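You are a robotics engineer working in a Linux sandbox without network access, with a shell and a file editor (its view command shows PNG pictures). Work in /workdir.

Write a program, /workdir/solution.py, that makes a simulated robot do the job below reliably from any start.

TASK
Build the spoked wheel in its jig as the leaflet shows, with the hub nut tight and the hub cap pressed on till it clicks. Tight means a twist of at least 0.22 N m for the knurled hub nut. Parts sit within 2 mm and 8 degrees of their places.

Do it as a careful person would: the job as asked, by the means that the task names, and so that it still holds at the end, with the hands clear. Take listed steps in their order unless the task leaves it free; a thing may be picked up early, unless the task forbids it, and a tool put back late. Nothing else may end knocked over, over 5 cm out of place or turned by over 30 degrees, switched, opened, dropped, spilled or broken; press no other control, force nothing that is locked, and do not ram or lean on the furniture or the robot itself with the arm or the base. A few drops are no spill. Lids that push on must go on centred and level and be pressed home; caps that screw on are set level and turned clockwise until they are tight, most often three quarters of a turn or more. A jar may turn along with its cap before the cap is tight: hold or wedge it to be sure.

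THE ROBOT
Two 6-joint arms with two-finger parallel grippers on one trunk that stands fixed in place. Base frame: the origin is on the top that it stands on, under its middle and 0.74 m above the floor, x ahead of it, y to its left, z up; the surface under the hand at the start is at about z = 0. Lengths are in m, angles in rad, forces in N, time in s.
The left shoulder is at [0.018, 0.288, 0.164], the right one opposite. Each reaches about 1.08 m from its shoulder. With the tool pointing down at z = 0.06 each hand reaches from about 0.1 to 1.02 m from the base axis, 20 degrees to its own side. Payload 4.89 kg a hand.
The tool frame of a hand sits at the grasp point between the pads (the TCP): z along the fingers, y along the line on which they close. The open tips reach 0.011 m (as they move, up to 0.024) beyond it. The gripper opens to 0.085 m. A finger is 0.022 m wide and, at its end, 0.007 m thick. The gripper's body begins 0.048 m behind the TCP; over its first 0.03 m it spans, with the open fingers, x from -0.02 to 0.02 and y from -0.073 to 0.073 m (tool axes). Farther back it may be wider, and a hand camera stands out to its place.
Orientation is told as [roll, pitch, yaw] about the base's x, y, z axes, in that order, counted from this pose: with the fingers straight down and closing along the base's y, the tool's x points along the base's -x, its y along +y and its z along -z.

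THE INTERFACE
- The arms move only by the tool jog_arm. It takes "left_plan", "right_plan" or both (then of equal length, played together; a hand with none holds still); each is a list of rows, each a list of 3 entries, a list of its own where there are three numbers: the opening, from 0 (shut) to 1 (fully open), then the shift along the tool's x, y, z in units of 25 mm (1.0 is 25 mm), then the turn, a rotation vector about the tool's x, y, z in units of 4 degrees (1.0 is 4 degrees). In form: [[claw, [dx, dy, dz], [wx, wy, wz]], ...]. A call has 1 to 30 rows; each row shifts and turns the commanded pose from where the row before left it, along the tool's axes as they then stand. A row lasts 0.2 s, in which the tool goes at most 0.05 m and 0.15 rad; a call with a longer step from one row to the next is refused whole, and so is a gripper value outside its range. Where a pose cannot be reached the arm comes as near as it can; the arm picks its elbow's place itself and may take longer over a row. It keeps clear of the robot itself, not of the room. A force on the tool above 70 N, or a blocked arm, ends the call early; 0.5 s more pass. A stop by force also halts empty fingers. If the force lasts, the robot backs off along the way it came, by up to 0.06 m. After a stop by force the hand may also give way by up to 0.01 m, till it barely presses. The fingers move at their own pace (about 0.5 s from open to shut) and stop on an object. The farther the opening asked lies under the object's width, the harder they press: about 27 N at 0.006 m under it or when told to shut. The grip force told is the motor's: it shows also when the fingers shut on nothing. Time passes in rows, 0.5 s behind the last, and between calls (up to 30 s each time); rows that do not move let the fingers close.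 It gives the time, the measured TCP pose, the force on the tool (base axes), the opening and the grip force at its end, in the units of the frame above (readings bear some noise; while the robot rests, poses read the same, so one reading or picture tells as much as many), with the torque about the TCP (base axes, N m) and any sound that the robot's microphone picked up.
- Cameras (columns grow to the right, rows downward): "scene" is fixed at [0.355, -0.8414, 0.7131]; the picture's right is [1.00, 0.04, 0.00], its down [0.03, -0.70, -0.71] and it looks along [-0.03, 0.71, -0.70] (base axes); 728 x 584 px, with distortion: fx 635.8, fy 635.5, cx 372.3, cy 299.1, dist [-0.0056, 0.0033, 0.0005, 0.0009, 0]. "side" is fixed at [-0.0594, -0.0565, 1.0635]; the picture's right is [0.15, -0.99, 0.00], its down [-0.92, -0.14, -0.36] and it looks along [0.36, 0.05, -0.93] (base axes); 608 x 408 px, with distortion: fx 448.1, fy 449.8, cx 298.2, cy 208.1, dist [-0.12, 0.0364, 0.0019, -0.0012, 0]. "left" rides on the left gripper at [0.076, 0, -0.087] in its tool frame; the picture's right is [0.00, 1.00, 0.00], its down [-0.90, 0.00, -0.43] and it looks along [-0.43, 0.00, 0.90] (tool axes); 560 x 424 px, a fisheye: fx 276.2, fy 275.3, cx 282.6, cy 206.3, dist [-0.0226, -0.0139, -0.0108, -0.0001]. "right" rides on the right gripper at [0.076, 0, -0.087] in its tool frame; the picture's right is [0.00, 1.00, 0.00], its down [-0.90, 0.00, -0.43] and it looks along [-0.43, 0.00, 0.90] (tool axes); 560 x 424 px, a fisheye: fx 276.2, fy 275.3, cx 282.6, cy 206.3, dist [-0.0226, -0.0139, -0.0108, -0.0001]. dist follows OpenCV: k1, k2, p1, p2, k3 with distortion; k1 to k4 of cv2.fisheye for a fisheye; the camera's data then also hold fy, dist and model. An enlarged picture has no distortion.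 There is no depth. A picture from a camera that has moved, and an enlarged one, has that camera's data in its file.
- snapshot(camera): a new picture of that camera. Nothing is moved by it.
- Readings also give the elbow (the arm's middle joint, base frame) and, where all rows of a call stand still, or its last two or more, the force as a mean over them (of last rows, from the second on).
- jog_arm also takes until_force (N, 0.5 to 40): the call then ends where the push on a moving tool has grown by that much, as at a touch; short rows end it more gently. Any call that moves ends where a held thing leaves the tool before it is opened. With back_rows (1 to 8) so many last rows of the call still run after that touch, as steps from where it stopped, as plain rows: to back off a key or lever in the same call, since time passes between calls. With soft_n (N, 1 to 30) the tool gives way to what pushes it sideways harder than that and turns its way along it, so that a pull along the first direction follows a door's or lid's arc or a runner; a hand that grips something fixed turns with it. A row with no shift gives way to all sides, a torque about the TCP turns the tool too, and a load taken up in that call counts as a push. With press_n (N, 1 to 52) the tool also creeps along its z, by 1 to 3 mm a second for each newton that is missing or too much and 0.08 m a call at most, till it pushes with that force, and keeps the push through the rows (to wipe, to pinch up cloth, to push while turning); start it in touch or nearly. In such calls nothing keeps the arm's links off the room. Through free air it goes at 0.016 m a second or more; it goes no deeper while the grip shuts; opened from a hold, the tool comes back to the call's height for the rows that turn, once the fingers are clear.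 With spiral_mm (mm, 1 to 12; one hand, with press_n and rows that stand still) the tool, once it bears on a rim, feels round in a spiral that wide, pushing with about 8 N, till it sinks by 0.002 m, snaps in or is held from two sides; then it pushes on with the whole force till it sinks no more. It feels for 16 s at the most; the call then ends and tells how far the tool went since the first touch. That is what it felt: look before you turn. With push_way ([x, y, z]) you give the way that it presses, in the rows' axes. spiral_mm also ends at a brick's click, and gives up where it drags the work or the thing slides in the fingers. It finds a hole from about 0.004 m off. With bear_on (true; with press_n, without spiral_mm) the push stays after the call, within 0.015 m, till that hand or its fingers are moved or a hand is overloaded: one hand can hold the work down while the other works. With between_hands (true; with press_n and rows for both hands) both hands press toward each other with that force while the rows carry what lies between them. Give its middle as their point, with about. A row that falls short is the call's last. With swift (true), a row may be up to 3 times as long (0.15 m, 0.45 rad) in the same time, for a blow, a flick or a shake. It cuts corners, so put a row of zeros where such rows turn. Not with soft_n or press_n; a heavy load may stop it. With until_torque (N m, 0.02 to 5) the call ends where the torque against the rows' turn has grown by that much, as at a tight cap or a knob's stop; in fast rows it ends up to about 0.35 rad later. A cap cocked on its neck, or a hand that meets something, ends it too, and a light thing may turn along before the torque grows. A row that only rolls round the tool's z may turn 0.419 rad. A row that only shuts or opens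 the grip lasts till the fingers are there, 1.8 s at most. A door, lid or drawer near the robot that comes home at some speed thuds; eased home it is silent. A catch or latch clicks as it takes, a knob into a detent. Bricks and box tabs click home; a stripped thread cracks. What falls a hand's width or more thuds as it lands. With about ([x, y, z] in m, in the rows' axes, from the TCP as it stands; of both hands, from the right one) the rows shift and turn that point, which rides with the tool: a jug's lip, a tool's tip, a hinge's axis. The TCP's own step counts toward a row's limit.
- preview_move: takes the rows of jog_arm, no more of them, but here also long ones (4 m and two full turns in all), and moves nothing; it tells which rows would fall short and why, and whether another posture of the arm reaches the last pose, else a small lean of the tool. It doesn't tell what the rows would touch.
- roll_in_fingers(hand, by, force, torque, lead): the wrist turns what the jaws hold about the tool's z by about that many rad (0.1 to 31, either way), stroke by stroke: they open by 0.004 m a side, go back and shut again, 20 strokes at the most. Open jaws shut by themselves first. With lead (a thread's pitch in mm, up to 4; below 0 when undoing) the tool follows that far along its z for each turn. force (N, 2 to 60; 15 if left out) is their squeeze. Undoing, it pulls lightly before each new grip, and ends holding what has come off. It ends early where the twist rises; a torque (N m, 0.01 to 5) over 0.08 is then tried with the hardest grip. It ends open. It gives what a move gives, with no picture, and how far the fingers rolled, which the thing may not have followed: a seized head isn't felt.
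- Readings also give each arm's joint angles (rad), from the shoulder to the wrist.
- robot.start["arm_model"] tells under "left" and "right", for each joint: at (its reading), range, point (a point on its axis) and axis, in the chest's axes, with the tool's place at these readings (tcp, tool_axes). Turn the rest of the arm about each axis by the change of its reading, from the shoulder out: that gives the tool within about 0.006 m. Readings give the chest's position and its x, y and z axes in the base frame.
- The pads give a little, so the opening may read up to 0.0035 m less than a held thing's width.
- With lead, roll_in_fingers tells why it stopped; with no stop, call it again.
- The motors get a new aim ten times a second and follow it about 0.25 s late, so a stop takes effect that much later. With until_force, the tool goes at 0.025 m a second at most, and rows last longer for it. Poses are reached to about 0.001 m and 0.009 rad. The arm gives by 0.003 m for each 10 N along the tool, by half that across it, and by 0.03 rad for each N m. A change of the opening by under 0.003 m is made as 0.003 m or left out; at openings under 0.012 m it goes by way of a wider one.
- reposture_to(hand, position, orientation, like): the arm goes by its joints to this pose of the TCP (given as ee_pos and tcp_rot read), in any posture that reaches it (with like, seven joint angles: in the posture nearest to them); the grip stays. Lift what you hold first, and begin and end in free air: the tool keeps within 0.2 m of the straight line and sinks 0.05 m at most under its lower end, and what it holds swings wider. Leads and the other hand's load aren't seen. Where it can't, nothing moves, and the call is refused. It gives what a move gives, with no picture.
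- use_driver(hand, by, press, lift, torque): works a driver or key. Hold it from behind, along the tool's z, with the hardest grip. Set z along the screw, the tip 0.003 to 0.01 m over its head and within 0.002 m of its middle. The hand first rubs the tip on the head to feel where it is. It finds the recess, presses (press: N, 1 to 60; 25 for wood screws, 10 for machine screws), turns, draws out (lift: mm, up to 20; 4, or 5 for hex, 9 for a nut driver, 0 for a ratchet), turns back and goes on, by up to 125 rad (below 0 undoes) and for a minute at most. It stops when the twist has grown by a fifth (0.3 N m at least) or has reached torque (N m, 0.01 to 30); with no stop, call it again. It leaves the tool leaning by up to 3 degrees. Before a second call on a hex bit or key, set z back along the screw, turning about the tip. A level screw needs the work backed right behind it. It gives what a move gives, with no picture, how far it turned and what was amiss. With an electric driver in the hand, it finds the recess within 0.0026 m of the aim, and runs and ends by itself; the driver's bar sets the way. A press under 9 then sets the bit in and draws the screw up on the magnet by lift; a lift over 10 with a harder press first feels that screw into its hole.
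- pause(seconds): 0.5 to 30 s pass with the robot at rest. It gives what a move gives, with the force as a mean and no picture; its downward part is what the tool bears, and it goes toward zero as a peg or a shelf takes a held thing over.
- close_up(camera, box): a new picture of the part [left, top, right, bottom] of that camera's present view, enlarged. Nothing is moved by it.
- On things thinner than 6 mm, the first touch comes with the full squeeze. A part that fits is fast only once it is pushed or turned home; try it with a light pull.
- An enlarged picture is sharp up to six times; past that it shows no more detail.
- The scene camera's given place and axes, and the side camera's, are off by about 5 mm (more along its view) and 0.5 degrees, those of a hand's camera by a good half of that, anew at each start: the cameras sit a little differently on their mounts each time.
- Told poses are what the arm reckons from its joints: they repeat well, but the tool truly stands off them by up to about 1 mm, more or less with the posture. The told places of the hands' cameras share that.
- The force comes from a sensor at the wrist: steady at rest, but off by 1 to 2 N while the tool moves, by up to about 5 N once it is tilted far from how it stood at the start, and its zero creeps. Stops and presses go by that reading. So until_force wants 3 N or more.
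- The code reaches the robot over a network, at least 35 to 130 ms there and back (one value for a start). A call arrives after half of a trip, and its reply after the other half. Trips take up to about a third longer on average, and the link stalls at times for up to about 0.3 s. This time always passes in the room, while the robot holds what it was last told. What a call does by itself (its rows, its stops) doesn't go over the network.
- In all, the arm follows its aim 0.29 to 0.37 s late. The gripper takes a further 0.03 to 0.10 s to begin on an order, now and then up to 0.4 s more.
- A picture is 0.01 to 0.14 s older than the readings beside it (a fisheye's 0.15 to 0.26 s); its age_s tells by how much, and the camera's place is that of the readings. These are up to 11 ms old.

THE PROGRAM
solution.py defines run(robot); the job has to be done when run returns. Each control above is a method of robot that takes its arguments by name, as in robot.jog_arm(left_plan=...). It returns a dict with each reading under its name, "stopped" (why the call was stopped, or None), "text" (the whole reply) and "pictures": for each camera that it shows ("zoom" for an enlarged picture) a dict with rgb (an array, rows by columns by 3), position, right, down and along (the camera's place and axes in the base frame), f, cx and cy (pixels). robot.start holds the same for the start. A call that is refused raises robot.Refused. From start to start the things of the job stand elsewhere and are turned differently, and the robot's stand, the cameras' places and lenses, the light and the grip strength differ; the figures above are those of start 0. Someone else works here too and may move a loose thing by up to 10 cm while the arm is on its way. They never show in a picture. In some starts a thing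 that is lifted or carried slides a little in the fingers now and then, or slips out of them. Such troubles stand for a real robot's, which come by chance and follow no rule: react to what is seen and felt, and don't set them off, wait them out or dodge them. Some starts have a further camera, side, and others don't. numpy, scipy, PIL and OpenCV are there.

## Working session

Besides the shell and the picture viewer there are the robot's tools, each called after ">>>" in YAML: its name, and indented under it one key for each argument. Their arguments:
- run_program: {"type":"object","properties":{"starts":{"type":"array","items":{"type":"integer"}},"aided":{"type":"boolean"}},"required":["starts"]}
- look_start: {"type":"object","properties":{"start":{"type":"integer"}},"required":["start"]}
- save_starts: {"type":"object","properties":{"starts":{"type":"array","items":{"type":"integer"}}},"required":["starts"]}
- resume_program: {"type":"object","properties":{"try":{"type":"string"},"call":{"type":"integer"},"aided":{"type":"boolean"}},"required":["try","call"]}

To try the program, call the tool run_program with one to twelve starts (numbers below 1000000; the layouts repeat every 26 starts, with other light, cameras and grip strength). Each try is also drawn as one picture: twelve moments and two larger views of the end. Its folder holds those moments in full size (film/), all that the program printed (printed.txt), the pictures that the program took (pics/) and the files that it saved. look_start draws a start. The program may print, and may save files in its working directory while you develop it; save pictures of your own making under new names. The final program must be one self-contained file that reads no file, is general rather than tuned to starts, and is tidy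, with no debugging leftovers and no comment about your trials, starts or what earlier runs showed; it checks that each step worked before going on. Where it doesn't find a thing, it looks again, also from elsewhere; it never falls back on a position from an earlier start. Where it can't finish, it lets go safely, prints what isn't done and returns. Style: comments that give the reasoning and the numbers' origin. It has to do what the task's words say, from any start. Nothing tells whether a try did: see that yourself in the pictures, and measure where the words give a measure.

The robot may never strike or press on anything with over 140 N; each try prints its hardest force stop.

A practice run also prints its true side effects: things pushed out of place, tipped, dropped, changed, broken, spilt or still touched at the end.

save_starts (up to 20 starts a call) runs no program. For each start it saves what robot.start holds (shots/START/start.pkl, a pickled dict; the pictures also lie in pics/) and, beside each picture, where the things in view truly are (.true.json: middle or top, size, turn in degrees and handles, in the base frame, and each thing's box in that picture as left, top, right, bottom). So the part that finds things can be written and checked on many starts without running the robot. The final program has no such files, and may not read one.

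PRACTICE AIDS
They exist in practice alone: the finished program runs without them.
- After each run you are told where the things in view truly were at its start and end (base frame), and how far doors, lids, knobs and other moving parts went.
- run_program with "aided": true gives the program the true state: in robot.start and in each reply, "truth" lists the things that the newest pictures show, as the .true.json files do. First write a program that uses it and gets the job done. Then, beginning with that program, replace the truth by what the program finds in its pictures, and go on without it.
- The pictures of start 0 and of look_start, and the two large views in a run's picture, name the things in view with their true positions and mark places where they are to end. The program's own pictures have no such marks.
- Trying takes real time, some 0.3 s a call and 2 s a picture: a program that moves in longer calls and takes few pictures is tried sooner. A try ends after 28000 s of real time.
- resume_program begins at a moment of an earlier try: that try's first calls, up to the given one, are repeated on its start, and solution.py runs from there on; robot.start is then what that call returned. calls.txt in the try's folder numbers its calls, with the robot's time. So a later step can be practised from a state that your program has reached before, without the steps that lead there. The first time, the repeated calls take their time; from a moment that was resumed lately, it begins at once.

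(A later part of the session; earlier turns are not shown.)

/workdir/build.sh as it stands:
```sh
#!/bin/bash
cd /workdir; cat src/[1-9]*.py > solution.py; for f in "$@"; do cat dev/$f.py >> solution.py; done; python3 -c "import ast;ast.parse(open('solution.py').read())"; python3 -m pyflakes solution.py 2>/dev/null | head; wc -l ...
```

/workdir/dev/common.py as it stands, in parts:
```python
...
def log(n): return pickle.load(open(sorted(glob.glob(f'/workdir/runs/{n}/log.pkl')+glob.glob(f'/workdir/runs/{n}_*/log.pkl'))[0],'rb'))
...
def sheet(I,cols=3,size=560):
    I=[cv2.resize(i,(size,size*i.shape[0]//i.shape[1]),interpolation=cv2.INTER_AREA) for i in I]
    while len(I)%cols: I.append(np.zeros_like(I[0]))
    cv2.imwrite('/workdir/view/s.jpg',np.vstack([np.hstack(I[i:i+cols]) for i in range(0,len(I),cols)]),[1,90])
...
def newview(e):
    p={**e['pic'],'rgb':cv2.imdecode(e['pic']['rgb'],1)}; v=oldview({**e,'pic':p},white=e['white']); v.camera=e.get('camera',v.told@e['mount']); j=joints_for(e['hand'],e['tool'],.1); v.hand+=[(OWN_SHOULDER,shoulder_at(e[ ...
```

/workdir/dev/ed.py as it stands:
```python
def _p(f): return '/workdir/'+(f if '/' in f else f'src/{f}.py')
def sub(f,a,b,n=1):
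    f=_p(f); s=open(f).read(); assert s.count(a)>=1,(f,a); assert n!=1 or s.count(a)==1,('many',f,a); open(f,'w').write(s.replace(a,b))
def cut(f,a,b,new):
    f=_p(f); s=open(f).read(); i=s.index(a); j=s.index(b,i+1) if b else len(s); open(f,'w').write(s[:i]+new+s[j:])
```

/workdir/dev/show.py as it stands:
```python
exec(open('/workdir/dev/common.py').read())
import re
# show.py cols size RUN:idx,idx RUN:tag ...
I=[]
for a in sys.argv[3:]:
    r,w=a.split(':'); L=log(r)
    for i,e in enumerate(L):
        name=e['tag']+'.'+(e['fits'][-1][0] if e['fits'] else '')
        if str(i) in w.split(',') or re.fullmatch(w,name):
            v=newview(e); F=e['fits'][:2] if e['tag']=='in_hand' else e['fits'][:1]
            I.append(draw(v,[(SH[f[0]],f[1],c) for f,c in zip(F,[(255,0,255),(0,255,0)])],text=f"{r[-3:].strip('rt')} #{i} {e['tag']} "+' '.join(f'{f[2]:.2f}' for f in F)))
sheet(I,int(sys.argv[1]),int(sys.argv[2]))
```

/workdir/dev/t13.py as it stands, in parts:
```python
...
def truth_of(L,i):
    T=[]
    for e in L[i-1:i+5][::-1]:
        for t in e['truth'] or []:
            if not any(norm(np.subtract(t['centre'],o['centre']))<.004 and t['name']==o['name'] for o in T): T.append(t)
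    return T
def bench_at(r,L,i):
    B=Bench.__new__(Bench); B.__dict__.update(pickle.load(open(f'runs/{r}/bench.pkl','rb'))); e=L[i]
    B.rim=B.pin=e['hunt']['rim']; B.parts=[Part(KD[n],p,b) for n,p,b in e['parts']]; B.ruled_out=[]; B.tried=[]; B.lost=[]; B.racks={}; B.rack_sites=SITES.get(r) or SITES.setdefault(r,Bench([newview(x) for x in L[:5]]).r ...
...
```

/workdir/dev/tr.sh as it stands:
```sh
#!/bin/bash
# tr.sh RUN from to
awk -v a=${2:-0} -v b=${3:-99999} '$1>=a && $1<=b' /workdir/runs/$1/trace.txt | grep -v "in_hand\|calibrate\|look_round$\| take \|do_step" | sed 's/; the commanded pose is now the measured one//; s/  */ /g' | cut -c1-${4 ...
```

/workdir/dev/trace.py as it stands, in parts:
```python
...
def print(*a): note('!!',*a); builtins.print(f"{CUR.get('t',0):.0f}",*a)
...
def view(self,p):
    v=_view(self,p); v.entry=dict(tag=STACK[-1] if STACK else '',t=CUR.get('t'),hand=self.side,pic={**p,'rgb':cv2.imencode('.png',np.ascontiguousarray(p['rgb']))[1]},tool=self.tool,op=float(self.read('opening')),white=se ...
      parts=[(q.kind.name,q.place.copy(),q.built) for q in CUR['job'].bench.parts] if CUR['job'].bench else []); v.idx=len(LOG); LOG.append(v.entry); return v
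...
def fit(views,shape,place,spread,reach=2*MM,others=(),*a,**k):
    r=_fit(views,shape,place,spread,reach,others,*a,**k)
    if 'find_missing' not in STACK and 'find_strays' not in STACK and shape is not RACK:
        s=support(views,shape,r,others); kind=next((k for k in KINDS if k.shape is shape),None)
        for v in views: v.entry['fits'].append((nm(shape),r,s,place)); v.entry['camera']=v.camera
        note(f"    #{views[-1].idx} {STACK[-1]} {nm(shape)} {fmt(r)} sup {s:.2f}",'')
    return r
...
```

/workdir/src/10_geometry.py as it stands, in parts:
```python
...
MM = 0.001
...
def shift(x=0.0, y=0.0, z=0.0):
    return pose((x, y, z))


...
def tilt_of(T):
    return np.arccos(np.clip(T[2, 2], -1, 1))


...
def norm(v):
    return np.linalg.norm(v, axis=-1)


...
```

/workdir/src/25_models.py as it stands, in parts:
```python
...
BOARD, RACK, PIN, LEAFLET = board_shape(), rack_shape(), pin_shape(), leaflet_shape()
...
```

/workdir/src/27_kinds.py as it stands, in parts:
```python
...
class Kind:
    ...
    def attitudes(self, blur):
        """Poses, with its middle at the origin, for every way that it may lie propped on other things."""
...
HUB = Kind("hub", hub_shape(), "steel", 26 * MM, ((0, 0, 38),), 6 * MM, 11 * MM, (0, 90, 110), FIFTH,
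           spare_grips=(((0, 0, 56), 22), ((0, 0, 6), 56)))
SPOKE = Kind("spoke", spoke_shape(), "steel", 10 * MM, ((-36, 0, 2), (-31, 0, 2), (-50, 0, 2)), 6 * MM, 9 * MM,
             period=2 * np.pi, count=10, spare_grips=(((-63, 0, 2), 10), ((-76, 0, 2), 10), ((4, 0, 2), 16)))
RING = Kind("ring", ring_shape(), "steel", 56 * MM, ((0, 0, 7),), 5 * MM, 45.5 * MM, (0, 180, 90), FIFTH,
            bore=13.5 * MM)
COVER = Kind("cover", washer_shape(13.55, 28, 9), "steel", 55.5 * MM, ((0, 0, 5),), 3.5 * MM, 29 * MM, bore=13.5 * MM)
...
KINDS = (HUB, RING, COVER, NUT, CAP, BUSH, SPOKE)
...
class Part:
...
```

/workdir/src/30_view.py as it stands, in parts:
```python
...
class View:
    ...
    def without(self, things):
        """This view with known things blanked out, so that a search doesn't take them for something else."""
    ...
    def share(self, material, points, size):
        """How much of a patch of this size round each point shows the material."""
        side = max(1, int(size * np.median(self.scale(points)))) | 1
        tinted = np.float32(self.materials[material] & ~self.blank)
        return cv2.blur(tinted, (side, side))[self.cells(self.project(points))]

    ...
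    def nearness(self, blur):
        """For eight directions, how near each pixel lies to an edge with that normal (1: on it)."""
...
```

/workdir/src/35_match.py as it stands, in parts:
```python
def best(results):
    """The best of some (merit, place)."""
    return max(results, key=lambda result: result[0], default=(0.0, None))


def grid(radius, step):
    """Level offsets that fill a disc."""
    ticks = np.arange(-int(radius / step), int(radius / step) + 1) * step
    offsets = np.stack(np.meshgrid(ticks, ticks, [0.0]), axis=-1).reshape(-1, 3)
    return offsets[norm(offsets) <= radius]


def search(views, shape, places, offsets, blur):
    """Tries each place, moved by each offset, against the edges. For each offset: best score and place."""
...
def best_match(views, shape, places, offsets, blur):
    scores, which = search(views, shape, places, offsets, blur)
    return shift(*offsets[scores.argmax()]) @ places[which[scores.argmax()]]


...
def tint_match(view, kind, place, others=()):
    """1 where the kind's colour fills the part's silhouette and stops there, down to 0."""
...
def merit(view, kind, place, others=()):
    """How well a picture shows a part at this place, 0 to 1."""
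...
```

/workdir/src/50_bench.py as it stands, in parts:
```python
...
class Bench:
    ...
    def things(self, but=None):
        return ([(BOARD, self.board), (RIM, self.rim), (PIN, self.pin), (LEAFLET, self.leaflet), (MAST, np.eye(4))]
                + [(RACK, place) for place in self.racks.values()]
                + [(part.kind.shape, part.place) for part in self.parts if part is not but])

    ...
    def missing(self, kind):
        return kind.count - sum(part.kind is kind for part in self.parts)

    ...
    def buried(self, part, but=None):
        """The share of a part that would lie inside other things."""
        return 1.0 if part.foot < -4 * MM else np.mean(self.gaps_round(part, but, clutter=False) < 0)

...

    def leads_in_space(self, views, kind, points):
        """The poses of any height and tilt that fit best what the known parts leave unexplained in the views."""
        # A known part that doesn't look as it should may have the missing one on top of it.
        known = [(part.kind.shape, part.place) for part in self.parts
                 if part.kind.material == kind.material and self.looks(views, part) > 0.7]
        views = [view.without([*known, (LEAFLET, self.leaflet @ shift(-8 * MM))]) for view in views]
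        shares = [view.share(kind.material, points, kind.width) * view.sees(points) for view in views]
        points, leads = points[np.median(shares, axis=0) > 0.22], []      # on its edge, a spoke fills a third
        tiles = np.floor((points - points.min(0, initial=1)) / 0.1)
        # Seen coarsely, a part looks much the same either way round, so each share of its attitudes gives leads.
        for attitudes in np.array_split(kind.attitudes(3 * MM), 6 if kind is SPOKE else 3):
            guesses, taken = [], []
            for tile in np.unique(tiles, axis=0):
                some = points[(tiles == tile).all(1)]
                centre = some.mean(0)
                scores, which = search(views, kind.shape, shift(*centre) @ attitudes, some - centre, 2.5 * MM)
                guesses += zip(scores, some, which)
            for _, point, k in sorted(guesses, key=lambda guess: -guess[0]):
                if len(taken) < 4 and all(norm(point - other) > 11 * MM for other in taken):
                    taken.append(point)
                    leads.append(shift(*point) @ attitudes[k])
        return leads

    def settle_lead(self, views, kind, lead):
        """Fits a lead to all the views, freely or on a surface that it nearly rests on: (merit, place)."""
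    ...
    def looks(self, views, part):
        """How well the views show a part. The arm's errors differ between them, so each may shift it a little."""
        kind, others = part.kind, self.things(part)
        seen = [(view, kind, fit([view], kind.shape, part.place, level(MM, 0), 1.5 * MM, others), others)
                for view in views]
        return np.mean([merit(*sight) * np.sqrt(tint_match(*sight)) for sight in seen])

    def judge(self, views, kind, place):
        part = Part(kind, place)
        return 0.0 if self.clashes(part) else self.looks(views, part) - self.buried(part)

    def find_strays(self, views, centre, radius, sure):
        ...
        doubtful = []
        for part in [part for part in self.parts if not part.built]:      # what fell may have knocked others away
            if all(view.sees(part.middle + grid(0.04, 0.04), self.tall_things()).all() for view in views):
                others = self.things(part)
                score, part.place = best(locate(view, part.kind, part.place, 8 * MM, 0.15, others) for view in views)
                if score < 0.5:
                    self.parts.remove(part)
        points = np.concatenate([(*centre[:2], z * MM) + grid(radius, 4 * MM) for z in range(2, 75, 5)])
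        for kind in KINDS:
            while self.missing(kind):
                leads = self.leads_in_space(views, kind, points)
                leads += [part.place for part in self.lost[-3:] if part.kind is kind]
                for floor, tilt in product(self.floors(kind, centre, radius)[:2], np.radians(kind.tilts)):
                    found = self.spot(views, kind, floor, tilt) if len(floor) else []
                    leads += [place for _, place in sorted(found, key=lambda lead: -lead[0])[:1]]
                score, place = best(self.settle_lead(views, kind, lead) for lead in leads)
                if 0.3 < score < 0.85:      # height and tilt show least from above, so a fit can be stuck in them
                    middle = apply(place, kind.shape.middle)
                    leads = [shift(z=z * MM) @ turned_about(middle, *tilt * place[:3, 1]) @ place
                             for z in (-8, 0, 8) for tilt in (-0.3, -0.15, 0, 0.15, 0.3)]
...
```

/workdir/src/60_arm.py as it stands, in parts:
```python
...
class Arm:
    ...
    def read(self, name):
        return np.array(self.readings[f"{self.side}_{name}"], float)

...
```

```bash
cd /workdir; dev/tr.sh 038_start18 1490 1620 200 | head -30; echo; dev/tr.sh 038_start3 1305 1475 200 | head -30; dev/tr.sh 038_start3 700 715 200
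```

```text
1492.8 #204 look_at cover [ 356.7 -200. -0. ] yaw 0.0 tilt 0.0 sup 0.65 
1492.8 #204 look_at cover [ 356.7 -200. -0. ] yaw 0.0 tilt 0.0 sup 0.66 
1492.8 #204 look_at cover [ 356.7 -200. -0. ] yaw 0.0 tilt 0.0 sup 0.65 
1498.7 touch False [-0. -0.6 -0.1] F [-0.4 1.5 1. ]
1501.7 took left [ 356.7 -200. 21.3] yaw -90.0 tilt 0.0 None cost -0.2 op 0.0552 28.7
1503.9 inhand [0. 0.5 5.4] [-0. 0.1 0. ]
1503.9 #206 look_at_wheel hub [306.7 -35.2 14.5] yaw 75.4 tilt 0.0 sup 0.94 
1505.8 * jog_arm 790 {} | stopped in row 3 (left hand): the held thing left the tool | None [306.5 -35. 108.3] [-0.2, 0.4, 0.5] [-0.08, -0.03, 0.01] 0.048
1505.8 !! cover: the cover slipped out of the fingers
1505.8 look_round 
1517.2 racks ['[220.1 231.9 -0. ] yaw 5.1', '[ 198.9 -277.9 -0. ] yaw 21.3']
1517.2 strays #208 [307. -34.6 20. ] gone [] new [] [0.26, 0.25, 0.22, 0.14] 18s 0.14
1517.2 parts 15 
1517.2 survey
1587.3 parts 15 
1587.3 look_round 
1606.2 racks ['[220.1 231.4 -0. ] yaw 5.2', '[ 199.7 -278. -0. ] yaw 21.7']
1606.2 strays #219 [307.2 -34.7 20. ] gone [] new [] [0.21, 0.16, 0.15, 0.15] 20s 0.14
1606.2 parts 15 
1606.2 look_round 

1314.6 racks ['[179.5 223. -0. ] yaw 10.3', '[ 229.7 -287.2 -0. ] yaw -15.5']
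1314.6 strays #174 [427.5 -24. 20. ] gone [] new ['spoke [428.6 -22.9 16.5] yaw -95 tilt 0'] [0.86, 0.85, 0.33, 0.26] 47s 0.14
1346.5 #179 unseated_spokes RIM [307.2 -35.2 0. ] yaw -0.3 tilt 0.0 sup 0.81 
1346.5 #179 unseated_spokes spoke [403.7 -35.5 26.5] yaw -0.5 tilt 0.0 sup 0.96 
1346.5 #179 unseated_spokes spoke [337.3 55.9 26.5] yaw 71.8 tilt 0.0 sup 0.98 
1346.5 #179 unseated_spokes spoke [230.3 21.8 26.5] yaw 143.7 tilt 0.0 sup 0.99 
1346.5 #179 unseated_spokes spoke [229.3 -91.9 26.5] yaw -144.2 tilt 0.0 sup 0.94 
1346.5 #179 unseated_spokes spoke [ 337. -126.8 26.5] yaw -72.5 tilt 0.0 sup 0.95 
1346.5 #179 unseated_spokes spoke [385.9 20.8 43.2] yaw 35.6 tilt 0.0 sup 1.00 
1346.5 #179 unseated_spokes spoke [278.1 57. 43.2] yaw 108.4 tilt 0.0 sup 0.97 
1346.5 #179 unseated_spokes spoke [211.3 -34.3 43.2] yaw 180.0 tilt 0.0 sup 0.99 
1346.5 #179 unseated_spokes spoke [ 277.7 -126. 43.2] yaw -108.2 tilt 0.0 sup 1.00 
1353.0 #180 look_at spoke [425.7 -59.2 14.5] yaw -94.6 tilt 0.0 sup 0.95 
1353.0 #180 look_at spoke [425.8 -59.4 14.5] yaw -94.6 tilt 0.0 sup 0.93 
1357.7 drag spoke [425.7 -59.2 14.5] yaw -94.6 tilt 0.0 
1359.8 touch True [ 0.6 -0.3 5.4] F [-0.3 0.8 1.3]
1362.9 * jog_arm 742 {'press_n': 5} | None | None [453.3 -42.4 40.7] [-0.3, 0.7, 0.9] [-0.12, -0.06, 0.0] 0.0036
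1364.0 drag had to be drawn into the open first [ 15.7 -18.4 7.3]
1366.8 !! upper spoke 5: the spoke had to be drawn into the open first
1366.8 look_round 
1377.6 racks ['[179.5 223. -0. ] yaw 10.3', '[ 229.7 -287.2 -0. ] yaw -15.5']
1377.6 strays #182 [428.7 -23.3 20. ] gone [] new ['spoke [450.1 -40.7 2. ] yaw -90 tilt 0'] [1.04, 0.47, 0.05, 0.05] 33s 0.14
1411.1 #187 unseated_spokes RIM [306.8 -34.8 0. ] yaw -0.3 tilt 0.0 sup 0.83 
1411.1 #187 unseated_spokes spoke [403.1 -35.1 26.5] yaw -0.8 tilt 0.0 sup 0.91 
1411.1 #187 unseated_spokes spoke [337. 56.3 26.5] yaw 71.7 tilt 0.0 sup 1.00 
1411.1 #187 unseated_spokes spoke [229.9 22.2 26.5] yaw 143.8 tilt 0.0 sup 0.98 
1411.1 #187 unseated_spokes spoke [229. -91.5 26.5] yaw -144.3 tilt 0.0 sup 0.99 
1411.1 #187 unseated_spokes spoke [ 336.7 -126.4 26.5] yaw -72.5 tilt 0.0 sup 0.96 
1411.1 #187 unseated_spokes spoke [385.5 21.2 43.2] yaw 35.7 tilt 0.0 sup 0.96 
1411.1 #187 unseated_spokes spoke [277.7 57.9 43.2] yaw 108.5 tilt 0.0 sup 0.98 
 700.4 #94 look_at ring [290. 215.7 0. ] yaw 21.0 tilt 0.0 sup 0.94 
 700.4 #94 look_at ring [290. 215.7 0. ] yaw 21.0 tilt 0.0 sup 0.94 
 708.0 touch True [ 0.4 0.1 10.9] F [-1.2 -0.8 1.3]
 708.0 close_on could not be reached, as the fingers met something op 0.0724 0.056 0.07200000000000001 None tips in part [ 0.3 -0.1 12.9]
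 710.6 !! ring: the ring could not be reached, as the fingers met something
 710.6 look_round 
```

```bash
cd /workdir && python3 dev/show.py 3 460 038_start18:205,208,210,212,219,221; grep -B3 -A2 "708.0.*touch" runs/038_start3/trace.txt | cut -c1-200; grep -A8 "710.6 look_round" runs/038_start3/trace.txt | cut -c1-200 | head -4;  awk '$1>712 && /took/' runs/038_start3/trace.txt | head -1
```

```text
 695.3 take ring [289.6 215.3  -0. ] yaw 21.0 tilt 0.0 ring
 700.4     #94 look_at ring [290.  215.7   0. ] yaw 21.0 tilt 0.0 sup 0.94 
 700.4     #94 look_at ring [290.  215.7   0. ] yaw 21.0 tilt 0.0 sup 0.94 
 708.0     touch True [ 0.4  0.1 10.9] F [-1.2 -0.8  1.3]
 708.0   close_on could not be reached, as the fingers met something op 0.0724 0.056 0.07200000000000001 None tips in part [ 0.3 -0.1 12.9]
 710.6 !! ring: the ring could not be reached, as the fingers met something
 710.6 look_round 
 720.4   racks ['[179.5 223.   -0. ] yaw 10.3', '[ 228.2 -286.8   -0. ] yaw -15.6']
 720.4   strays #96 [290.  215.7  20. ] gone [] new [] [0.8, 0.8, 0.8, 0.8] 62s 0.14
 760.5   strays #102 [263.8 260.5   8.2] gone [] new ['ring [263.9 260.9   8.3] yaw -51 tilt 0'] [0.94, 0.94, 0.94, 0.94] 37s 0.04
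 810.0   took right [264.3 261.1  21.7] yaw 8.8 tilt 0.0 None cost -0.3 op 0.0556 29.2
```

View /workdir/view/s.jpg

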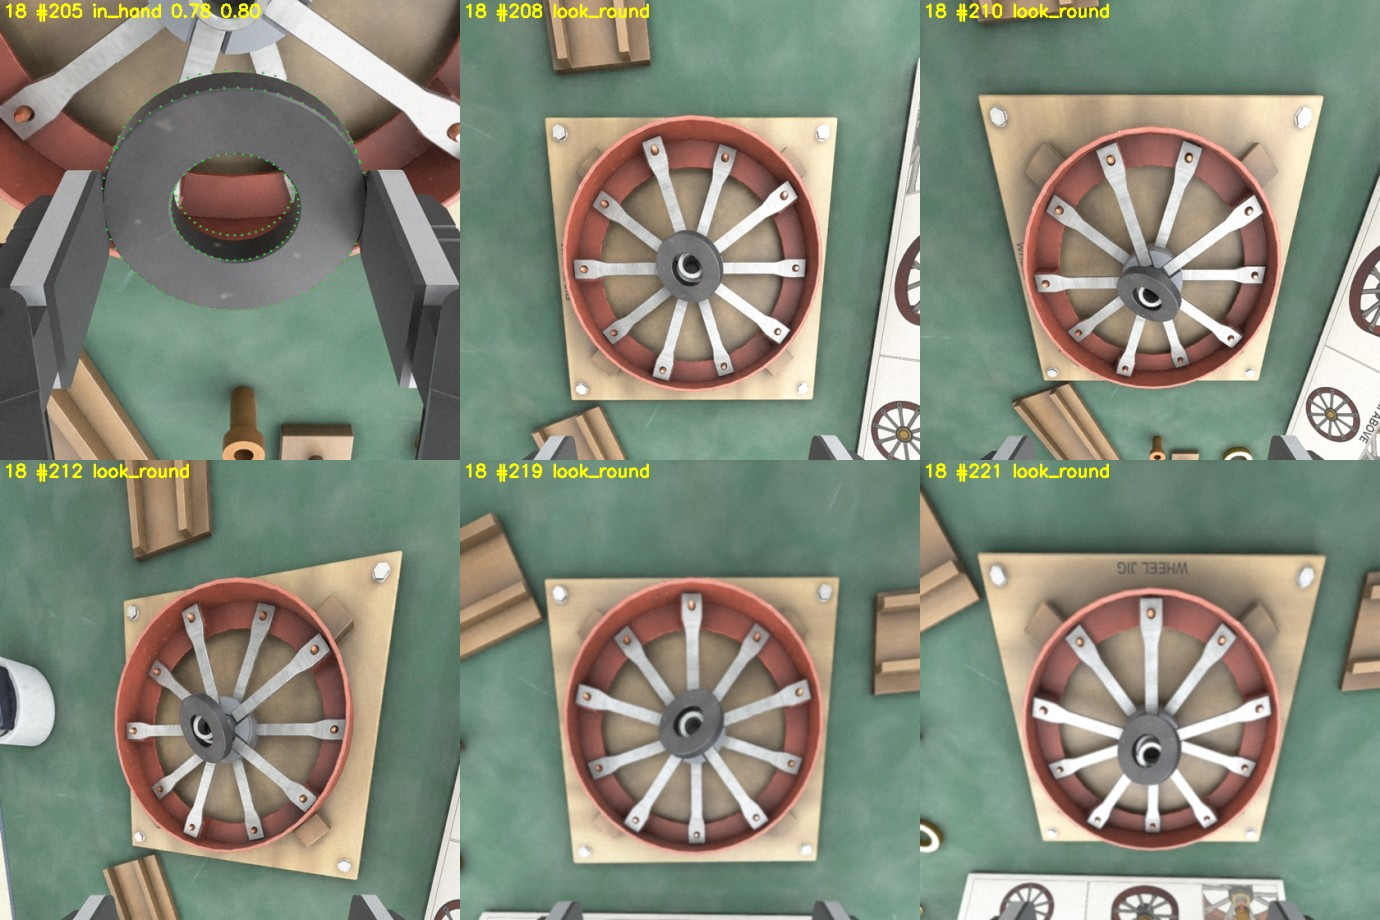

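```bash
cd /workdir && cat src/30_view.py src/35_match.py | grep -v '^$'
```

```text
# --------------------------------------------------------------------------
# Pictures, and fitting wire models to them
# --------------------------------------------------------------------------
# log(green / red) and log(blue / green) of each material, measured after
# balancing the picture on the grey gripper. They vary by about 0.04 with the light.
TINTS = {"mat": (0.21, -0.15), "table": (0.075, 0.11), "steel": (-0.015, 0.0), "wood": (-0.17, -0.25),
         "brass": (-0.13, -0.52), "bronze": (-0.35, -0.38), "paint": (-0.65, -0.15)}
class View:
    """A picture of a hand camera. `told` is the camera's pose as the robot reckons it."""
    def __init__(self, picture, told, mount_error=np.eye(4), white=(1, 1, 1), hand=()):
        self.rgb = np.ascontiguousarray(picture["rgb"])
        self.told, self.camera, self.white = told, told @ mount_error, white
        self.focal = np.array([picture["f"], picture.get("fy", picture["f"])])
        self.centre = np.array([picture["cx"], picture["cy"]])
        self.fisheye = np.array(picture["dist"]) if picture.get("model") == "fisheye" else None
        self.hand = list(hand)      # (shape, pose) of the arm's own parts in front of the lens
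        self.blank, self._nearness = np.zeros(self.rgb.shape[:2], bool), {}
    def without(self, things):
        """This view with known things blanked out, so that a search doesn't take them for something else."""
        blank, other = np.zeros(self.blank.shape, np.uint8), copy(self)
        for shape, place in things:
            corners = apply(inv(self.camera) @ place, shape.corners)
            if len(ahead := corners[corners[:, 2] > 0.02]):
                cv2.fillConvexPoly(blank, cv2.convexHull(np.int32(self.pixels(ahead) + 0.5)), 1)
        other.blank, other._nearness = cv2.dilate(blank, np.ones((5, 5))) > 0, {}
        return other
    def _bend(self, angle):
        return angle * np.polyval(np.r_[self.fisheye[::-1], 1], angle ** 2)
    def pixels(self, local):
        """Where points given in the camera's own axes fall in the picture."""
        if self.fisheye is None:
            return local[..., :2] / np.maximum(local[..., 2:], 1e-4) * self.focal + self.centre
        r = np.maximum(norm(local[..., :2]), 1e-9)
        bent = self._bend(np.minimum(np.arctan2(r, local[..., 2]), 1.3))
        return local[..., :2] * (bent / r)[..., None] * self.focal + self.centre
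    def project(self, points):
        return self.pixels(apply(inv(self.camera), points))
    def scale(self, point):
        """Pixels per metre at a point."""
        return self.focal[0] / norm(point - self.camera[:3, 3])
    def shows(self, pixels, margin=3):
        inside = ((pixels > margin) & (pixels < np.array(self.rgb.shape[1::-1]) - 1 - margin)).all(-1)
        if self.fisheye is not None:    # the lens's image circle ends 1.0 rad from its axis
            inside &= norm((pixels - self.centre) / self.focal) < 0.97
        return inside
    def sees(self, points, others=(), grow=2 * MM):
        """Which of the points lie in the picture with nothing known in front of them."""
        local = apply(inv(self.camera), points)
        seen = self.shows(self.pixels(local)) & (local[:, 2] > 0.01)
        for other, where in (*self.hand, *others):
            back = inv(where)
            seen[seen] = ~other.hides(apply(back, points[seen]), apply(back, self.camera[:3, 3]), grow)
        return seen
    def cells(self, pixels):
        """Row and column indices of pixel positions, held inside the picture."""
        index = np.clip(pixels + 0.5, 0, np.array(self.rgb.shape[1::-1]) - 1).astype(int)
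        return index[..., 1], index[..., 0]
    @cached_property
    def materials(self):
        """A mask for each material. Highlights wash the tint out, so they count for a yellow metal beside them."""
        smooth = cv2.GaussianBlur(self.rgb.astype(np.float32), (0, 0), 1.0)
        tint = np.diff(np.log((smooth + 2) / self.white), axis=-1)
        nearest = np.argmin([norm(tint - t) for t in TINTS.values()], axis=0)
        masks = {name: nearest == k for k, name in enumerate(TINTS)}
        highlight, patch = (smooth[..., 0] > 225) & (tint[..., 1] < 0.03), np.ones((int(0.03 * self.focal[0]),) * 2)
        for name in ("brass", "bronze"):
            masks[name] |= highlight & (cv2.dilate(np.uint8(masks[name] & ~highlight), patch) > 0)
        masks["brass"] |= (smooth[..., :2].min(-1) > 225) & (tint[..., 1] < -0.06)
        masks["steel"] |= smooth.min(-1) > 225
        # The walls can have the table's tint, but they are about twice as bright as the mat.
        light = smooth.mean(-1) / np.median(np.r_[smooth.mean(-1)[masks["mat"]], 80])
        masks["bare"] = (masks["mat"] | masks["table"]) & (0.3 < light) & (light < 1.6)
        return masks
    def share(self, material, points, size):
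        """How much of a patch of this size round each point shows the material."""
        side = max(1, int(size * np.median(self.scale(points)))) | 1
        tinted = np.float32(self.materials[material] & ~self.blank)
        return cv2.blur(tinted, (side, side))[self.cells(self.project(points))]
    @cached_property
    def gradient(self):
        smooth = cv2.GaussianBlur(self.rgb.astype(np.float32), (0, 0), 0.9)
        return [cv2.Scharr(smooth, -1, dx, 1 - dx, scale=1 / 32) for dx in (1, 0)]
    @cached_property
    def grain(self):
        """The slope, in grey levels a pixel, that an edge needs to stand out from the noise."""
        return float(np.clip(2.5 * np.percentile(norm(self.gradient[0]), 40), 1.2, 3.5))
    def nearness(self, blur):
        """For eight directions, how near each pixel lies to an edge with that normal (1: on it)."""
        blur = max(1, round(blur))
        if blur not in self._nearness:
            gx, gy = self.gradient
            edges = cv2.Canny((16 * gx).astype(np.int16), (16 * gy).astype(np.int16),
                              12 * self.grain, 22 * self.grain, L2gradient=True) > 0
            edges &= ~self.blank
            way = np.arctan2(2 * (gx * gy).sum(-1), (gx * gx - gy * gy).sum(-1)) / 2
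            away = [cv2.distanceTransform(np.uint8(~edges | (np.abs(wrap(way - k * np.pi / 8, np.pi)) > 0.36)),
                                          cv2.DIST_L2, 3) for k in range(8)]
            near = np.exp(-0.5 * (np.minimum(away, 99) / blur) ** 2)
            # Clutter has edges every way, so those at right angles count against a match.
            self._nearness[blur] = near - 0.3 * np.roll(near, 4, axis=0)
        return self._nearness[blur]
    def outline(self, shape, place, others=()):
        """The edge samples of a shape that this picture should show: points, pixels, normals."""
        eye = apply(inv(place), self.camera[:3, 3])
        points, directions, keep = shape.seen_from(eye)
        keep[keep] = ~shape.hides(points[keep], eye)
        keep[keep] = self.sees(apply(place, points[keep]), others, -0.15 * MM)
        points, directions = points[keep], directions[keep]
        pixels = self.project(apply(place, points))
        along = unit(self.project(apply(place, points + 0.1 * MM * directions)) - pixels)
        return points, pixels, along[:, ::-1] * (1, -1)
    def find_edges(self, pixels, normals, reach):
        """For each sample, the offset along its normal of the likeliest edge within `reach` pixels,
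        and that edge's strength (0: there is none)."""
        if not len(pixels):
            return np.zeros(0), np.zeros(0)
        steps = np.arange(-int(reach) - 2, int(reach) + 3)
        probes = (pixels[:, None] + steps[:, None] * normals[:, None]).astype(np.float32)
        gx, gy = (cv2.remap(g, probes, None, cv2.INTER_LINEAR) for g in self.gradient)
        nx, ny = normals.T[:, :, None, None]
        across = gx * nx + gy * ny
        size = norm(across)
        before, here, after = size[:, :-2], size[:, 1:-1], size[:, 2:]
        aslant = norm(gy * nx - gx * ny)[:, 1:-1]
        # An edge is a peak above the grain within 27 degrees of the model's way.
        peak = (here >= before) & (here > after) & (here > np.maximum(self.grain, 2 * aslant))
        worth = peak * np.sqrt(np.minimum(here, 25)) * np.exp(-(steps[1:-1] / (reach + 1)) ** 2)
        top = np.arange(len(pixels)), worth.argmax(1)
        curve = np.minimum(before[top] - 2 * here[top] + after[top], -1e-6)
        offset = steps[1:-1][top[1]] + np.clip((before[top] - after[top]) / (2 * curve), -0.5, 0.5)
        return offset, here[top] * peak[top]
def best(results):
    """The best of some (merit, place)."""
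    return max(results, key=lambda result: result[0], default=(0.0, None))
def grid(radius, step):
    """Level offsets that fill a disc."""
    ticks = np.arange(-int(radius / step), int(radius / step) + 1) * step
    offsets = np.stack(np.meshgrid(ticks, ticks, [0.0]), axis=-1).reshape(-1, 3)
    return offsets[norm(offsets) <= radius]
def search(views, shape, places, offsets, blur):
    """Tries each place, moved by each offset, against the edges. For each offset: best score and place."""
    scores = np.zeros((len(places), len(offsets)))
    middle = apply(places[0], shape.middle)
    for score, place in zip(scores, places):
        count = 10      # a few samples that always miss, so that a barely visible shape can't win
        for view in views:
            points, _, normals = view.outline(shape, place)
            some = np.unique(np.linspace(0, len(points), 70, endpoint=False).astype(int))[:len(points)]
            way = np.round(np.arctan2(normals[some, 1], normals[some, 0]) * 8 / np.pi).astype(int) % 8
            local = apply(inv(view.camera) @ place, points[some]) + (offsets @ view.camera[:3, :3])[:, None]
            score += view.nearness(blur * view.scale(middle))[(way, *view.cells(view.pixels(local)))].sum(1)
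            count += len(some)
        score /= count
    return scores.max(0), scores.argmax(0)
def best_match(views, shape, places, offsets, blur):
    scores, which = search(views, shape, places, offsets, blur)
    return shift(*offsets[scores.argmax()]) @ places[which[scores.argmax()]]
def fit(views, shape, place, spread, reach=2 * MM, others=(), axes=np.eye(4), mount_spread=None):
    """Moves a shape till its edges lie on the pictures' edges, which may be up to `reach` away.
    `spread` is how far the first guess may be off: three shifts along `axes` and three turns
    about them through the shape's middle. With `mount_spread`, the views' cameras move as well,
    all alike. Each round looks less far, and gives ever less weight to edges that don't agree.
    """
    pivot = pose(apply(place, shape.middle), axes[:3, :3])
    stiffness = np.diag(np.maximum(np.r_[spread, np.zeros(6) if mount_spread is None else mount_spread], 1e-7) ** -2.0)
    cameras = [view.camera for view in views]
    x = np.zeros(12)
    def placed(x):
        return pivot @ nudge(x[:6]) @ inv(pivot) @ place
    for far in np.geomspace(max(reach * views[0].scale(pivot[:3, 3]), 2.5), 1.5, 6):
        slopes, misses, weights = [], [], []
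        for view, camera in zip(views, cameras):
            points, pixels, normals = view.outline(shape, placed(x), others)
            offset, strength = view.find_edges(pixels, normals, far)
            tried = [view.pixels(apply(inv(camera @ nudge(y[6:])) @ placed(y), points)) for y in x + 1e-5 * np.eye(12)]
            slopes.append(((np.array(tried) - pixels) * normals).sum(-1).T / 1e-5)
            misses.append(offset)
            weights.append(np.minimum(strength, 6) / 6)
        slope, miss, weight = map(np.concatenate, (slopes, misses, weights))
        step = np.zeros(12)
        for k in range(6):
            # Neighbouring samples share their errors, so each counts as a tenth of a measurement.
            trust = 0.1 * weight / (1 + ((slope @ step - miss) * (1 + k / 2) / far) ** 2) ** 2
            step = np.linalg.solve(slope.T @ (slope * trust[:, None]) + stiffness,
                                   slope.T @ (trust * miss) - stiffness @ x)
        x += step
        if mount_spread is not None:
            for view, camera in zip(views, cameras):
                view.camera = camera @ nudge(x[6:])
    return placed(x)
def support(views, shape, place, others=()):
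    """The share of a shape's visible edges that the pictures bear out, within 0.4 mm or a pixel."""
    hits = count = 0
    for view in views:
        _, pixels, normals = view.outline(shape, place, others)
        near = max(0.4 * MM * view.scale(apply(place, shape.middle)), 1.0)
        offset, strength = view.find_edges(pixels, normals, near)
        hits += np.sum((strength > 0) & (np.abs(offset) < near))
        count += len(pixels)
    return hits / max(count, 50)
def tint_match(view, kind, place, others=()):
    """1 where the kind's colour fills the part's silhouette and stops there, down to 0."""
    eye, size = apply(inv(place), view.camera[:3, 3]), kind.shape.radius + 10 * MM
    across = np.linalg.svd([kind.shape.middle - eye])[2][::-1]
    plane = kind.shape.middle + grid(size, size / 18) @ across
    inside, skin, around = (kind.shape.hides(2 * plane - eye, eye, grow * MM) for grow in (-1, 3, 8))
    plane, beyond = apply(place, plane), apply(place, 2 * plane - eye)
    tinted = view.materials[kind.material][view.cells(view.project(plane))]
    fill, spill = tinted[inside & view.sees(plane, others, 0)], tinted[around & ~skin & view.sees(beyond, others)]
    # Shade takes the tint from part of a thing, and turns some of its surroundings grey.
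    excused = 0.15 if kind.material == "steel" else 0.0
    return min(1.0, fill.sum() / (0.75 * len(fill) + 1)) * min(1.0, 1 + excused - spill.sum() / (len(spill) + 20))
def merit(view, kind, place, others=()):
    """How well a picture shows a part at this place, 0 to 1."""
    edges = support([view], kind.shape, place, others)
    if view.fisheye is not None:        # in wide pictures edges alone prove too little
        return edges * tint_match(view, kind, place, others) ** 2
    if kind.material != "steel":        # the yellow metals shine, which softens their edges, but their colour tells
        return max(edges, np.sqrt(edges) * tint_match(view, kind, place, others) ** 2)
    return edges
def apart(shape, place, other):
    """How far the shape's farthest point moves from one place to the other."""
    return norm(apply(place, shape.corners) - apply(other, shape.corners)).max()
def level(across, spin):
    """The spread of a thing that lies on a known surface."""
    return np.array([across, across, 0, 0, 0, spin])
def locate(view, kind, guess, radius, spin, others=()):
    """Finds a lying part within `radius` and a turn of `spin` of the guess: (merit, place)."""
    size = kind.shape.radius
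    if abs(guess[2, 2]) > 0.99:
        spin = min(spin, kind.period / 2)
    finest = max(0.7 * MM, 1 / view.scale(guess[:3, 3]))
    while True:         # each round searches, four times finer, round the best of the round before
        blur = max(radius / 6, finest)
        middle, n = apply(guess, kind.shape.middle), int(np.ceil(spin * size / blur / 1.5))
        places = [turned_about(middle, 0, 0, a) @ guess for a in np.linspace(-spin, spin, 2 * n + 1)]
        guess = best_match([view], kind.shape, places, grid(radius, blur), blur)
        radius, spin = 1.5 * blur, min(spin, 2 * blur / size)
        if blur == finest:
            break
    place = fit([view], kind.shape, guess, level(2 * blur, spin), 1.5 * blur, others)
    return merit(view, kind, place, others), place
```

```bash
cd /workdir && cat > dev/t28.py <<'EOF'
import sys; sys.argv=['x']; __name__='x'
exec(open('dev/t13.py').read())
r='038_start18'; L=log(r); i=208; e=L[i]; B=bench_at(r,L,i); V=[newview(L[k]) for k in(i,i+2,i+4)]
T=[t for t in truth_of(L,i) if 'cover' in t['name']]; print(T[0])
print([(p.kind.name,round(B.looks(V,p),2)) for p in B.parts if p.kind in(HUB,RING)])
c=np.array(T[0]['centre']); A=[shift(*c)@a for a in COVER.attitudes(3*MM)]
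P=best_match(V,COVER.shape,A,grid(3*MM,MM),1.5*MM); P=fit(V,COVER.shape,P,np.array([4,4,4,200,200,200])*MM,2.5*MM,B.things()); p=Part(COVER,P)
print(p.middle,np.degrees(tilt_of(P)),'judge',B.judge(V,COVER,P),'buried',B.buried(p),[(round(merit(v,COVER,P,B.things()),2),round(tint_match(v,COVER,P,B.things()),2)) for v in V],[v.share('steel',c[None],COVER.width) for v in V])
points=np.concatenate([(*c[:2],z*MM)+grid(.14,4*MM) for z in range(2,75,5)])
for l in B.leads_in_space(V,COVER,points)+[shift(.3065,-.035,.0815)]:
    s,q=B.settle_lead(V,COVER,l); print((Part(COVER,l).middle*1e3).round(),round(np.degrees(tilt_of(l))),'->',round(s,2),(Part(COVER,q).middle*1e3).round(),round(np.degrees(tilt_of(q))))
EOF
python3 dev/t28.py
```

```text
{'name': 'hub cover', 'centre': [0.304, -0.037, 0.073], 'size': [0.056, 0.056, 0.009], 'yaw': -127.0, 'tilt': 37, 'foot_top_z': [0.051, 0.094]}
[('hub', np.float64(0.43)), ('ring', np.float64(0.36))]
[ 0.305 -0.037  0.072] 37.0699120811909 judge 0.7029220151083635 buried 0.0 [(np.float64(0.73), 1.0), (np.float64(0.73), 1.0), (np.float64(0.68), 1.0)] [array([0.946], dtype=float32), array([0.87], dtype=float32), array([0.85], dtype=float32)]
[304. -93.  37.] 51 -> 0.06 [303. -91.  37.] 49
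[304. -37.  72.] 39 -> 0.7 [305. -37.  72.] 37
[ 304. -105.   12.] 51 -> 0.0 [ 305. -106.   13.] 52
[276. -85.  27.] 39 -> -0.08 [277. -85.  26.] 40
[ 264. -101.   17.] 64 -> 0.0 [ 258. -106.   17.] 66
[ 268. -101.   37.] 64 -> 0.07 [264. -99.  38.] 63
[272. -97.  47.] 64 -> 0.19 [266. -96.  47.] 63
[280. -89.  27.] 64 -> 0.0 [279. -88.  24.] 64
[292. -85.  37.] 90 -> -0.07 [290. -90.  38.] 89
[288. -97.  22.] 90 -> 0.0 [289. -97.  21.] 88
[288. -97.  37.] 90 -> -0.0 [290. -91.  37.] 90
[292. -85.  57.] 90 -> 0.35 [292. -85.  57.] 89
[306. -35.  86.] 0 -> 0.23 [302. -40.  84.] 6
```

```bash
cd /workdir && cat > dev/t28.py <<'EOF'
import sys; sys.argv=['x']; __name__='x'
exec(open('dev/t13.py').read())
r='038_start18'; L=log(r)
for i in (208,219):
  e=L[i]; B=bench_at(r,L,i); V=[newview(L[k]) for k in(i,i+2,i+4)]; c=e['hunt']['centre']
  print([round(float(B.looks(V,p)),2) for p in B.parts if p.kind.material=='steel'])
  points=np.concatenate([(*c[:2],z*MM)+grid(.14,4*MM) for z in range(2,75,5)])
  known=[(p.kind.shape,p.place) for p in B.parts if p.kind.material=='steel' and B.looks(V,p)>.7]; W=[v.without(known) for v in V]
  near=points[norm(points-(.305,-.037,.072))<.007]
  s,k=search(W,COVER.shape,shift(*near.mean(0))@COVER.attitudes(3*MM),near-near.mean(0),2.5*MM); print('true',s.max(),near[s.argmax()])
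  for l in B.leads_in_space(V,COVER,points):
    s,q=B.settle_lead(V,COVER,l); print((Part(COVER,l).middle*1e3).round(),round(np.degrees(tilt_of(l))),search(W,COVER.shape,[l],grid(0,1),2.5*MM)[0].round(2),[round(float(tint_match(v,COVER,l,B.things())),2) for v in V],'->',round(s,2))
sheet([np.uint8(v.rgb*(1-.6*v.blank[...,None])) for v in W]+[np.uint8(255*np.clip(v.nearness(1).max(0),0,1))[...,None].repeat(3,2) for v in W],3,460)
EOF
python3 dev/t28.py
```

```text
[0.43, 0.36, 0.83, 0.83, 0.98, 0.98, 0.71, 0.93, 0.86, 0.76, 0.65, 0.84]
true 0.36800824945623223 [ 0.307 -0.039  0.072]
[303. -91.  42.] 51 [0.42] [0.13, 0.4, 0.34] -> 0.14
[ 303. -103.    7.] 51 [0.41] [0.0, 0.0, 0.0] -> 0.0
[303. -91.  27.] 51 [0.39] [0.13, 0.35, 0.13] -> -0.11
[ 303. -103.   27.] 51 [0.39] [0.08, 0.22, 0.06] -> -0.03
[ 263. -107.   22.] 64 [0.49] [0.11, 0.07, 0.11] -> 0.0
[ 267. -103.   32.] 64 [0.49] [0.16, 0.09, 0.29] -> -0.04
[271. -99.  42.] 64 [0.46] [0.2, 0.06, 0.33] -> 0.12
[ 263. -107.    7.] 64 [0.42] [0.0, 0.0, 0.0] -> 0.0
[291. -87.  37.] 90 [0.63] [1.0, 1.0, 0.18] -> 0.22
[291. -87.  57.] 90 [0.58] [1.0, 1.0, 0.62] -> 0.26
[291. -91.  22.] 90 [0.59] [0.0, 1.0, 0.0] -> 0.0
[287. -99.  37.] 90 [0.57] [1.0, 0.97, 0.2] -> -0.01
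[0.39, 0.24, 0.85, 0.88, 0.89, 0.94, 0.75, 0.95, 0.82, 0.79, 0.56, 0.81]
true 0.3388786489313299 [ 0.307 -0.039  0.072]
[ 299. -127.   42.] 39 [0.49] [0.02, 0.12, 0.03] -> -0.17
[ 299. -119.   52.] 39 [0.46] [0.38, 0.38, 0.29] -> 0.07
[ 291. -119.   72.] 39 [0.51] [0.3, 0.49, 0.14] -> 0.16
[ 303. -135.   22.] 39 [0.51] [0.03, 0.12, 0.0] -> 0.0
[ 299. -143.   27.] 64 [0.65] [0.0, 0.0, 0.0] -> 0.0
[ 295. -123.   62.] 64 [0.64] [0.4, 0.44, 0.2] -> 0.15
[ 303. -147.   17.] 64 [0.63] [0.0, 0.0, 0.0] -> 0.0
[ 307. -143.    2.] 64 [0.59] [0.0, 0.0, 0.0] -> 0.0
[ 303. -147.    2.] 77 [0.57] [0.0, 0.0, 0.0] -> 0.0
[ 295. -143.   27.] 77 [0.6] [0.0, 0.0, 0.0] -> 0.0
[ 295. -135.   37.] 77 [0.54] [0.0, 0.02, 0.02] -> -0.18
[ 303. -147.   17.] 77 [0.66] [0.0, 0.0, 0.0] -> 0.0
```

View /workdir/view/s.jpg

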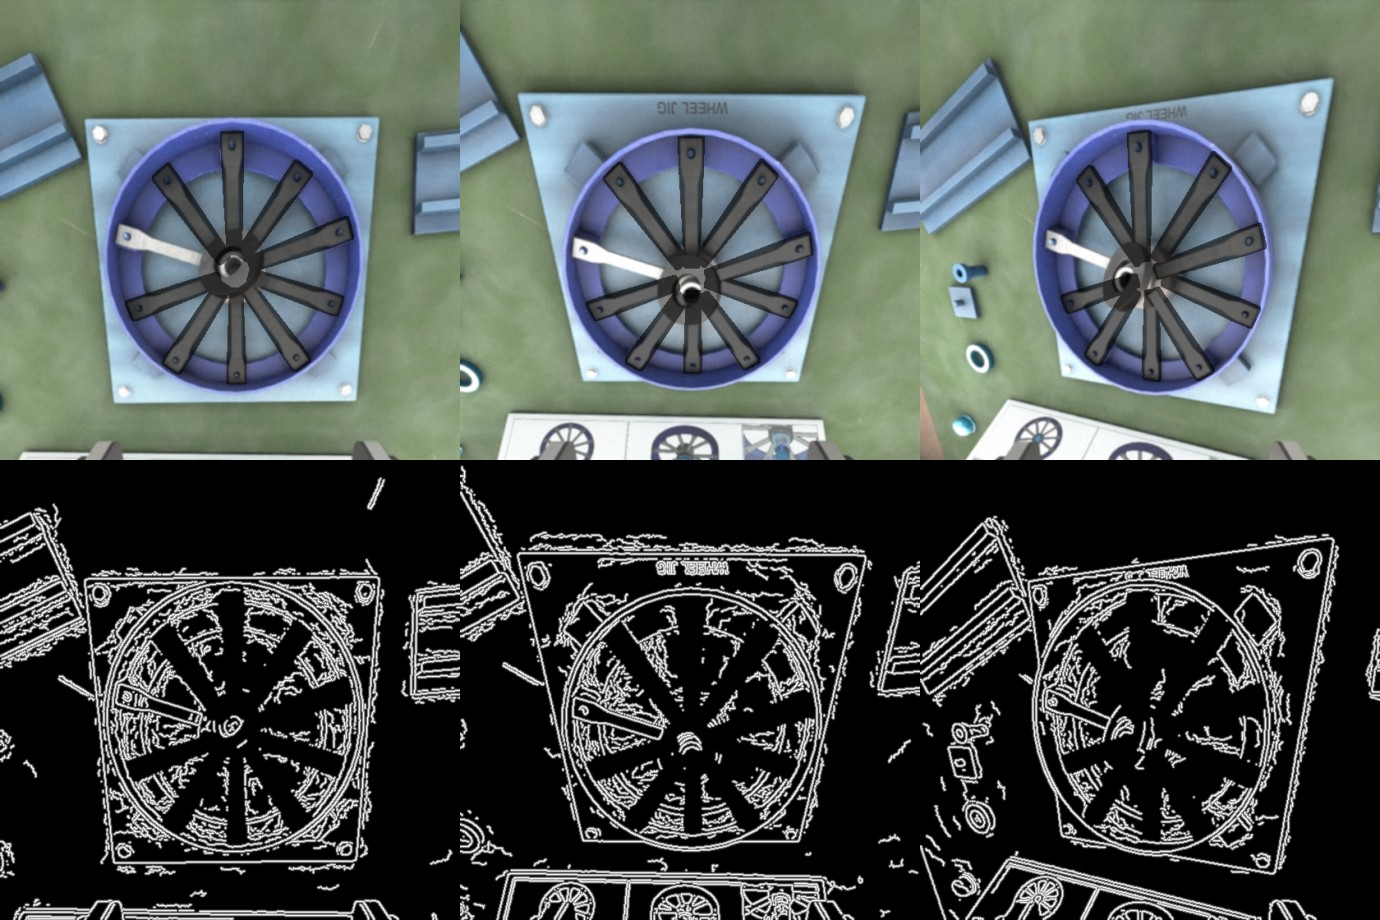

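```bash
cd /workdir && python3 - <<'EOF'
exec(open('dev/ed.py').read())
cut('50_bench','    def leads_in_space','        shares = [view.share','''    def unexplained(self, views, kind):
        """The views without the known parts of this kind's colour, and without the leaflet's drawings."""
        # A known part that doesn't look as it should may have the missing one on top of it.
        known = [(part.kind.shape, part.place) for part in self.parts
                 if part.kind.material == kind.material and self.looks(views, part) > 0.7]
        return [view.without([*known, (LEAFLET, self.leaflet @ shift(-8 * MM))]) for view in views]

    def leads_in_space(self, views, kind, points):
        """The poses of any tilt, with the part's middle at one of the points, that fit the views best."""
''')
sub('50_bench','''        for kind in KINDS:
            while self.missing(kind):
                leads = self.leads_in_space(views, kind, points)
''','''        on_hub = np.concatenate([(*self.rim[:2, 3], z * MM) + grid(15 * MM, 3 * MM) for z in range(35, 100, 3)])
        for kind in KINDS:
            while self.missing(kind):
                leads = self.leads_in_space(self.unexplained(views, kind), kind, points)
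                if kind is not SPOKE:       # it may hang on the hub's shaft, in front of what is known
                    leads += self.leads_in_space(views, kind, on_hub)
''')
EOF
./build.sh trace; python3 dev/t15.py 038_start3 182; cp view/s.jpg view/a.jpg; python3 dev/t15.py 038_start18 208; grep -n "def load\|solution" dev/common.py | head -3
```

```text
2364 solution.py
spoke [ 0.45  -0.041  0.002] 0.0 [(1.04, 0), (0.47, 12), (0.05, 0), (0.05, 0), (0.04, 86)]
0 6.7 []
cover [ 0.305 -0.038  0.072] 37.02169586187799 [(0.72, 37), (0.71, 37), (0.71, 37), (0.71, 37), (0.71, 37)]
446 5.1 [('left', 0.9, None, 56, 72, 22.1, [0.0, 0.0, 2.0]), ('left', 0.9, None, 56, 72, 15.8, [0.0, 0.0, 2.0]), ('left', 0.9, None, 56, 72, 9.9, [0.0, 0.0, 2.0]), ('left', 1.0, None, 56, 72, 6.5, [0.0, 0.0, 2.0])]
grasp 0 0.0555
[[0, 0, 3], [-3, -3, 6], [-3, -3, 9], [-3, -3, 12], [-3, -3, 15], [-3, -3, 18], [-3, -3, 21], [-3, -3, 24], [-3, -3, 27], [-3, -3, 30], [-3, -3, 33], [-3, -3, 36], [-3, -3, 39], [-3, -3, 42]] 6.89162015914917
```

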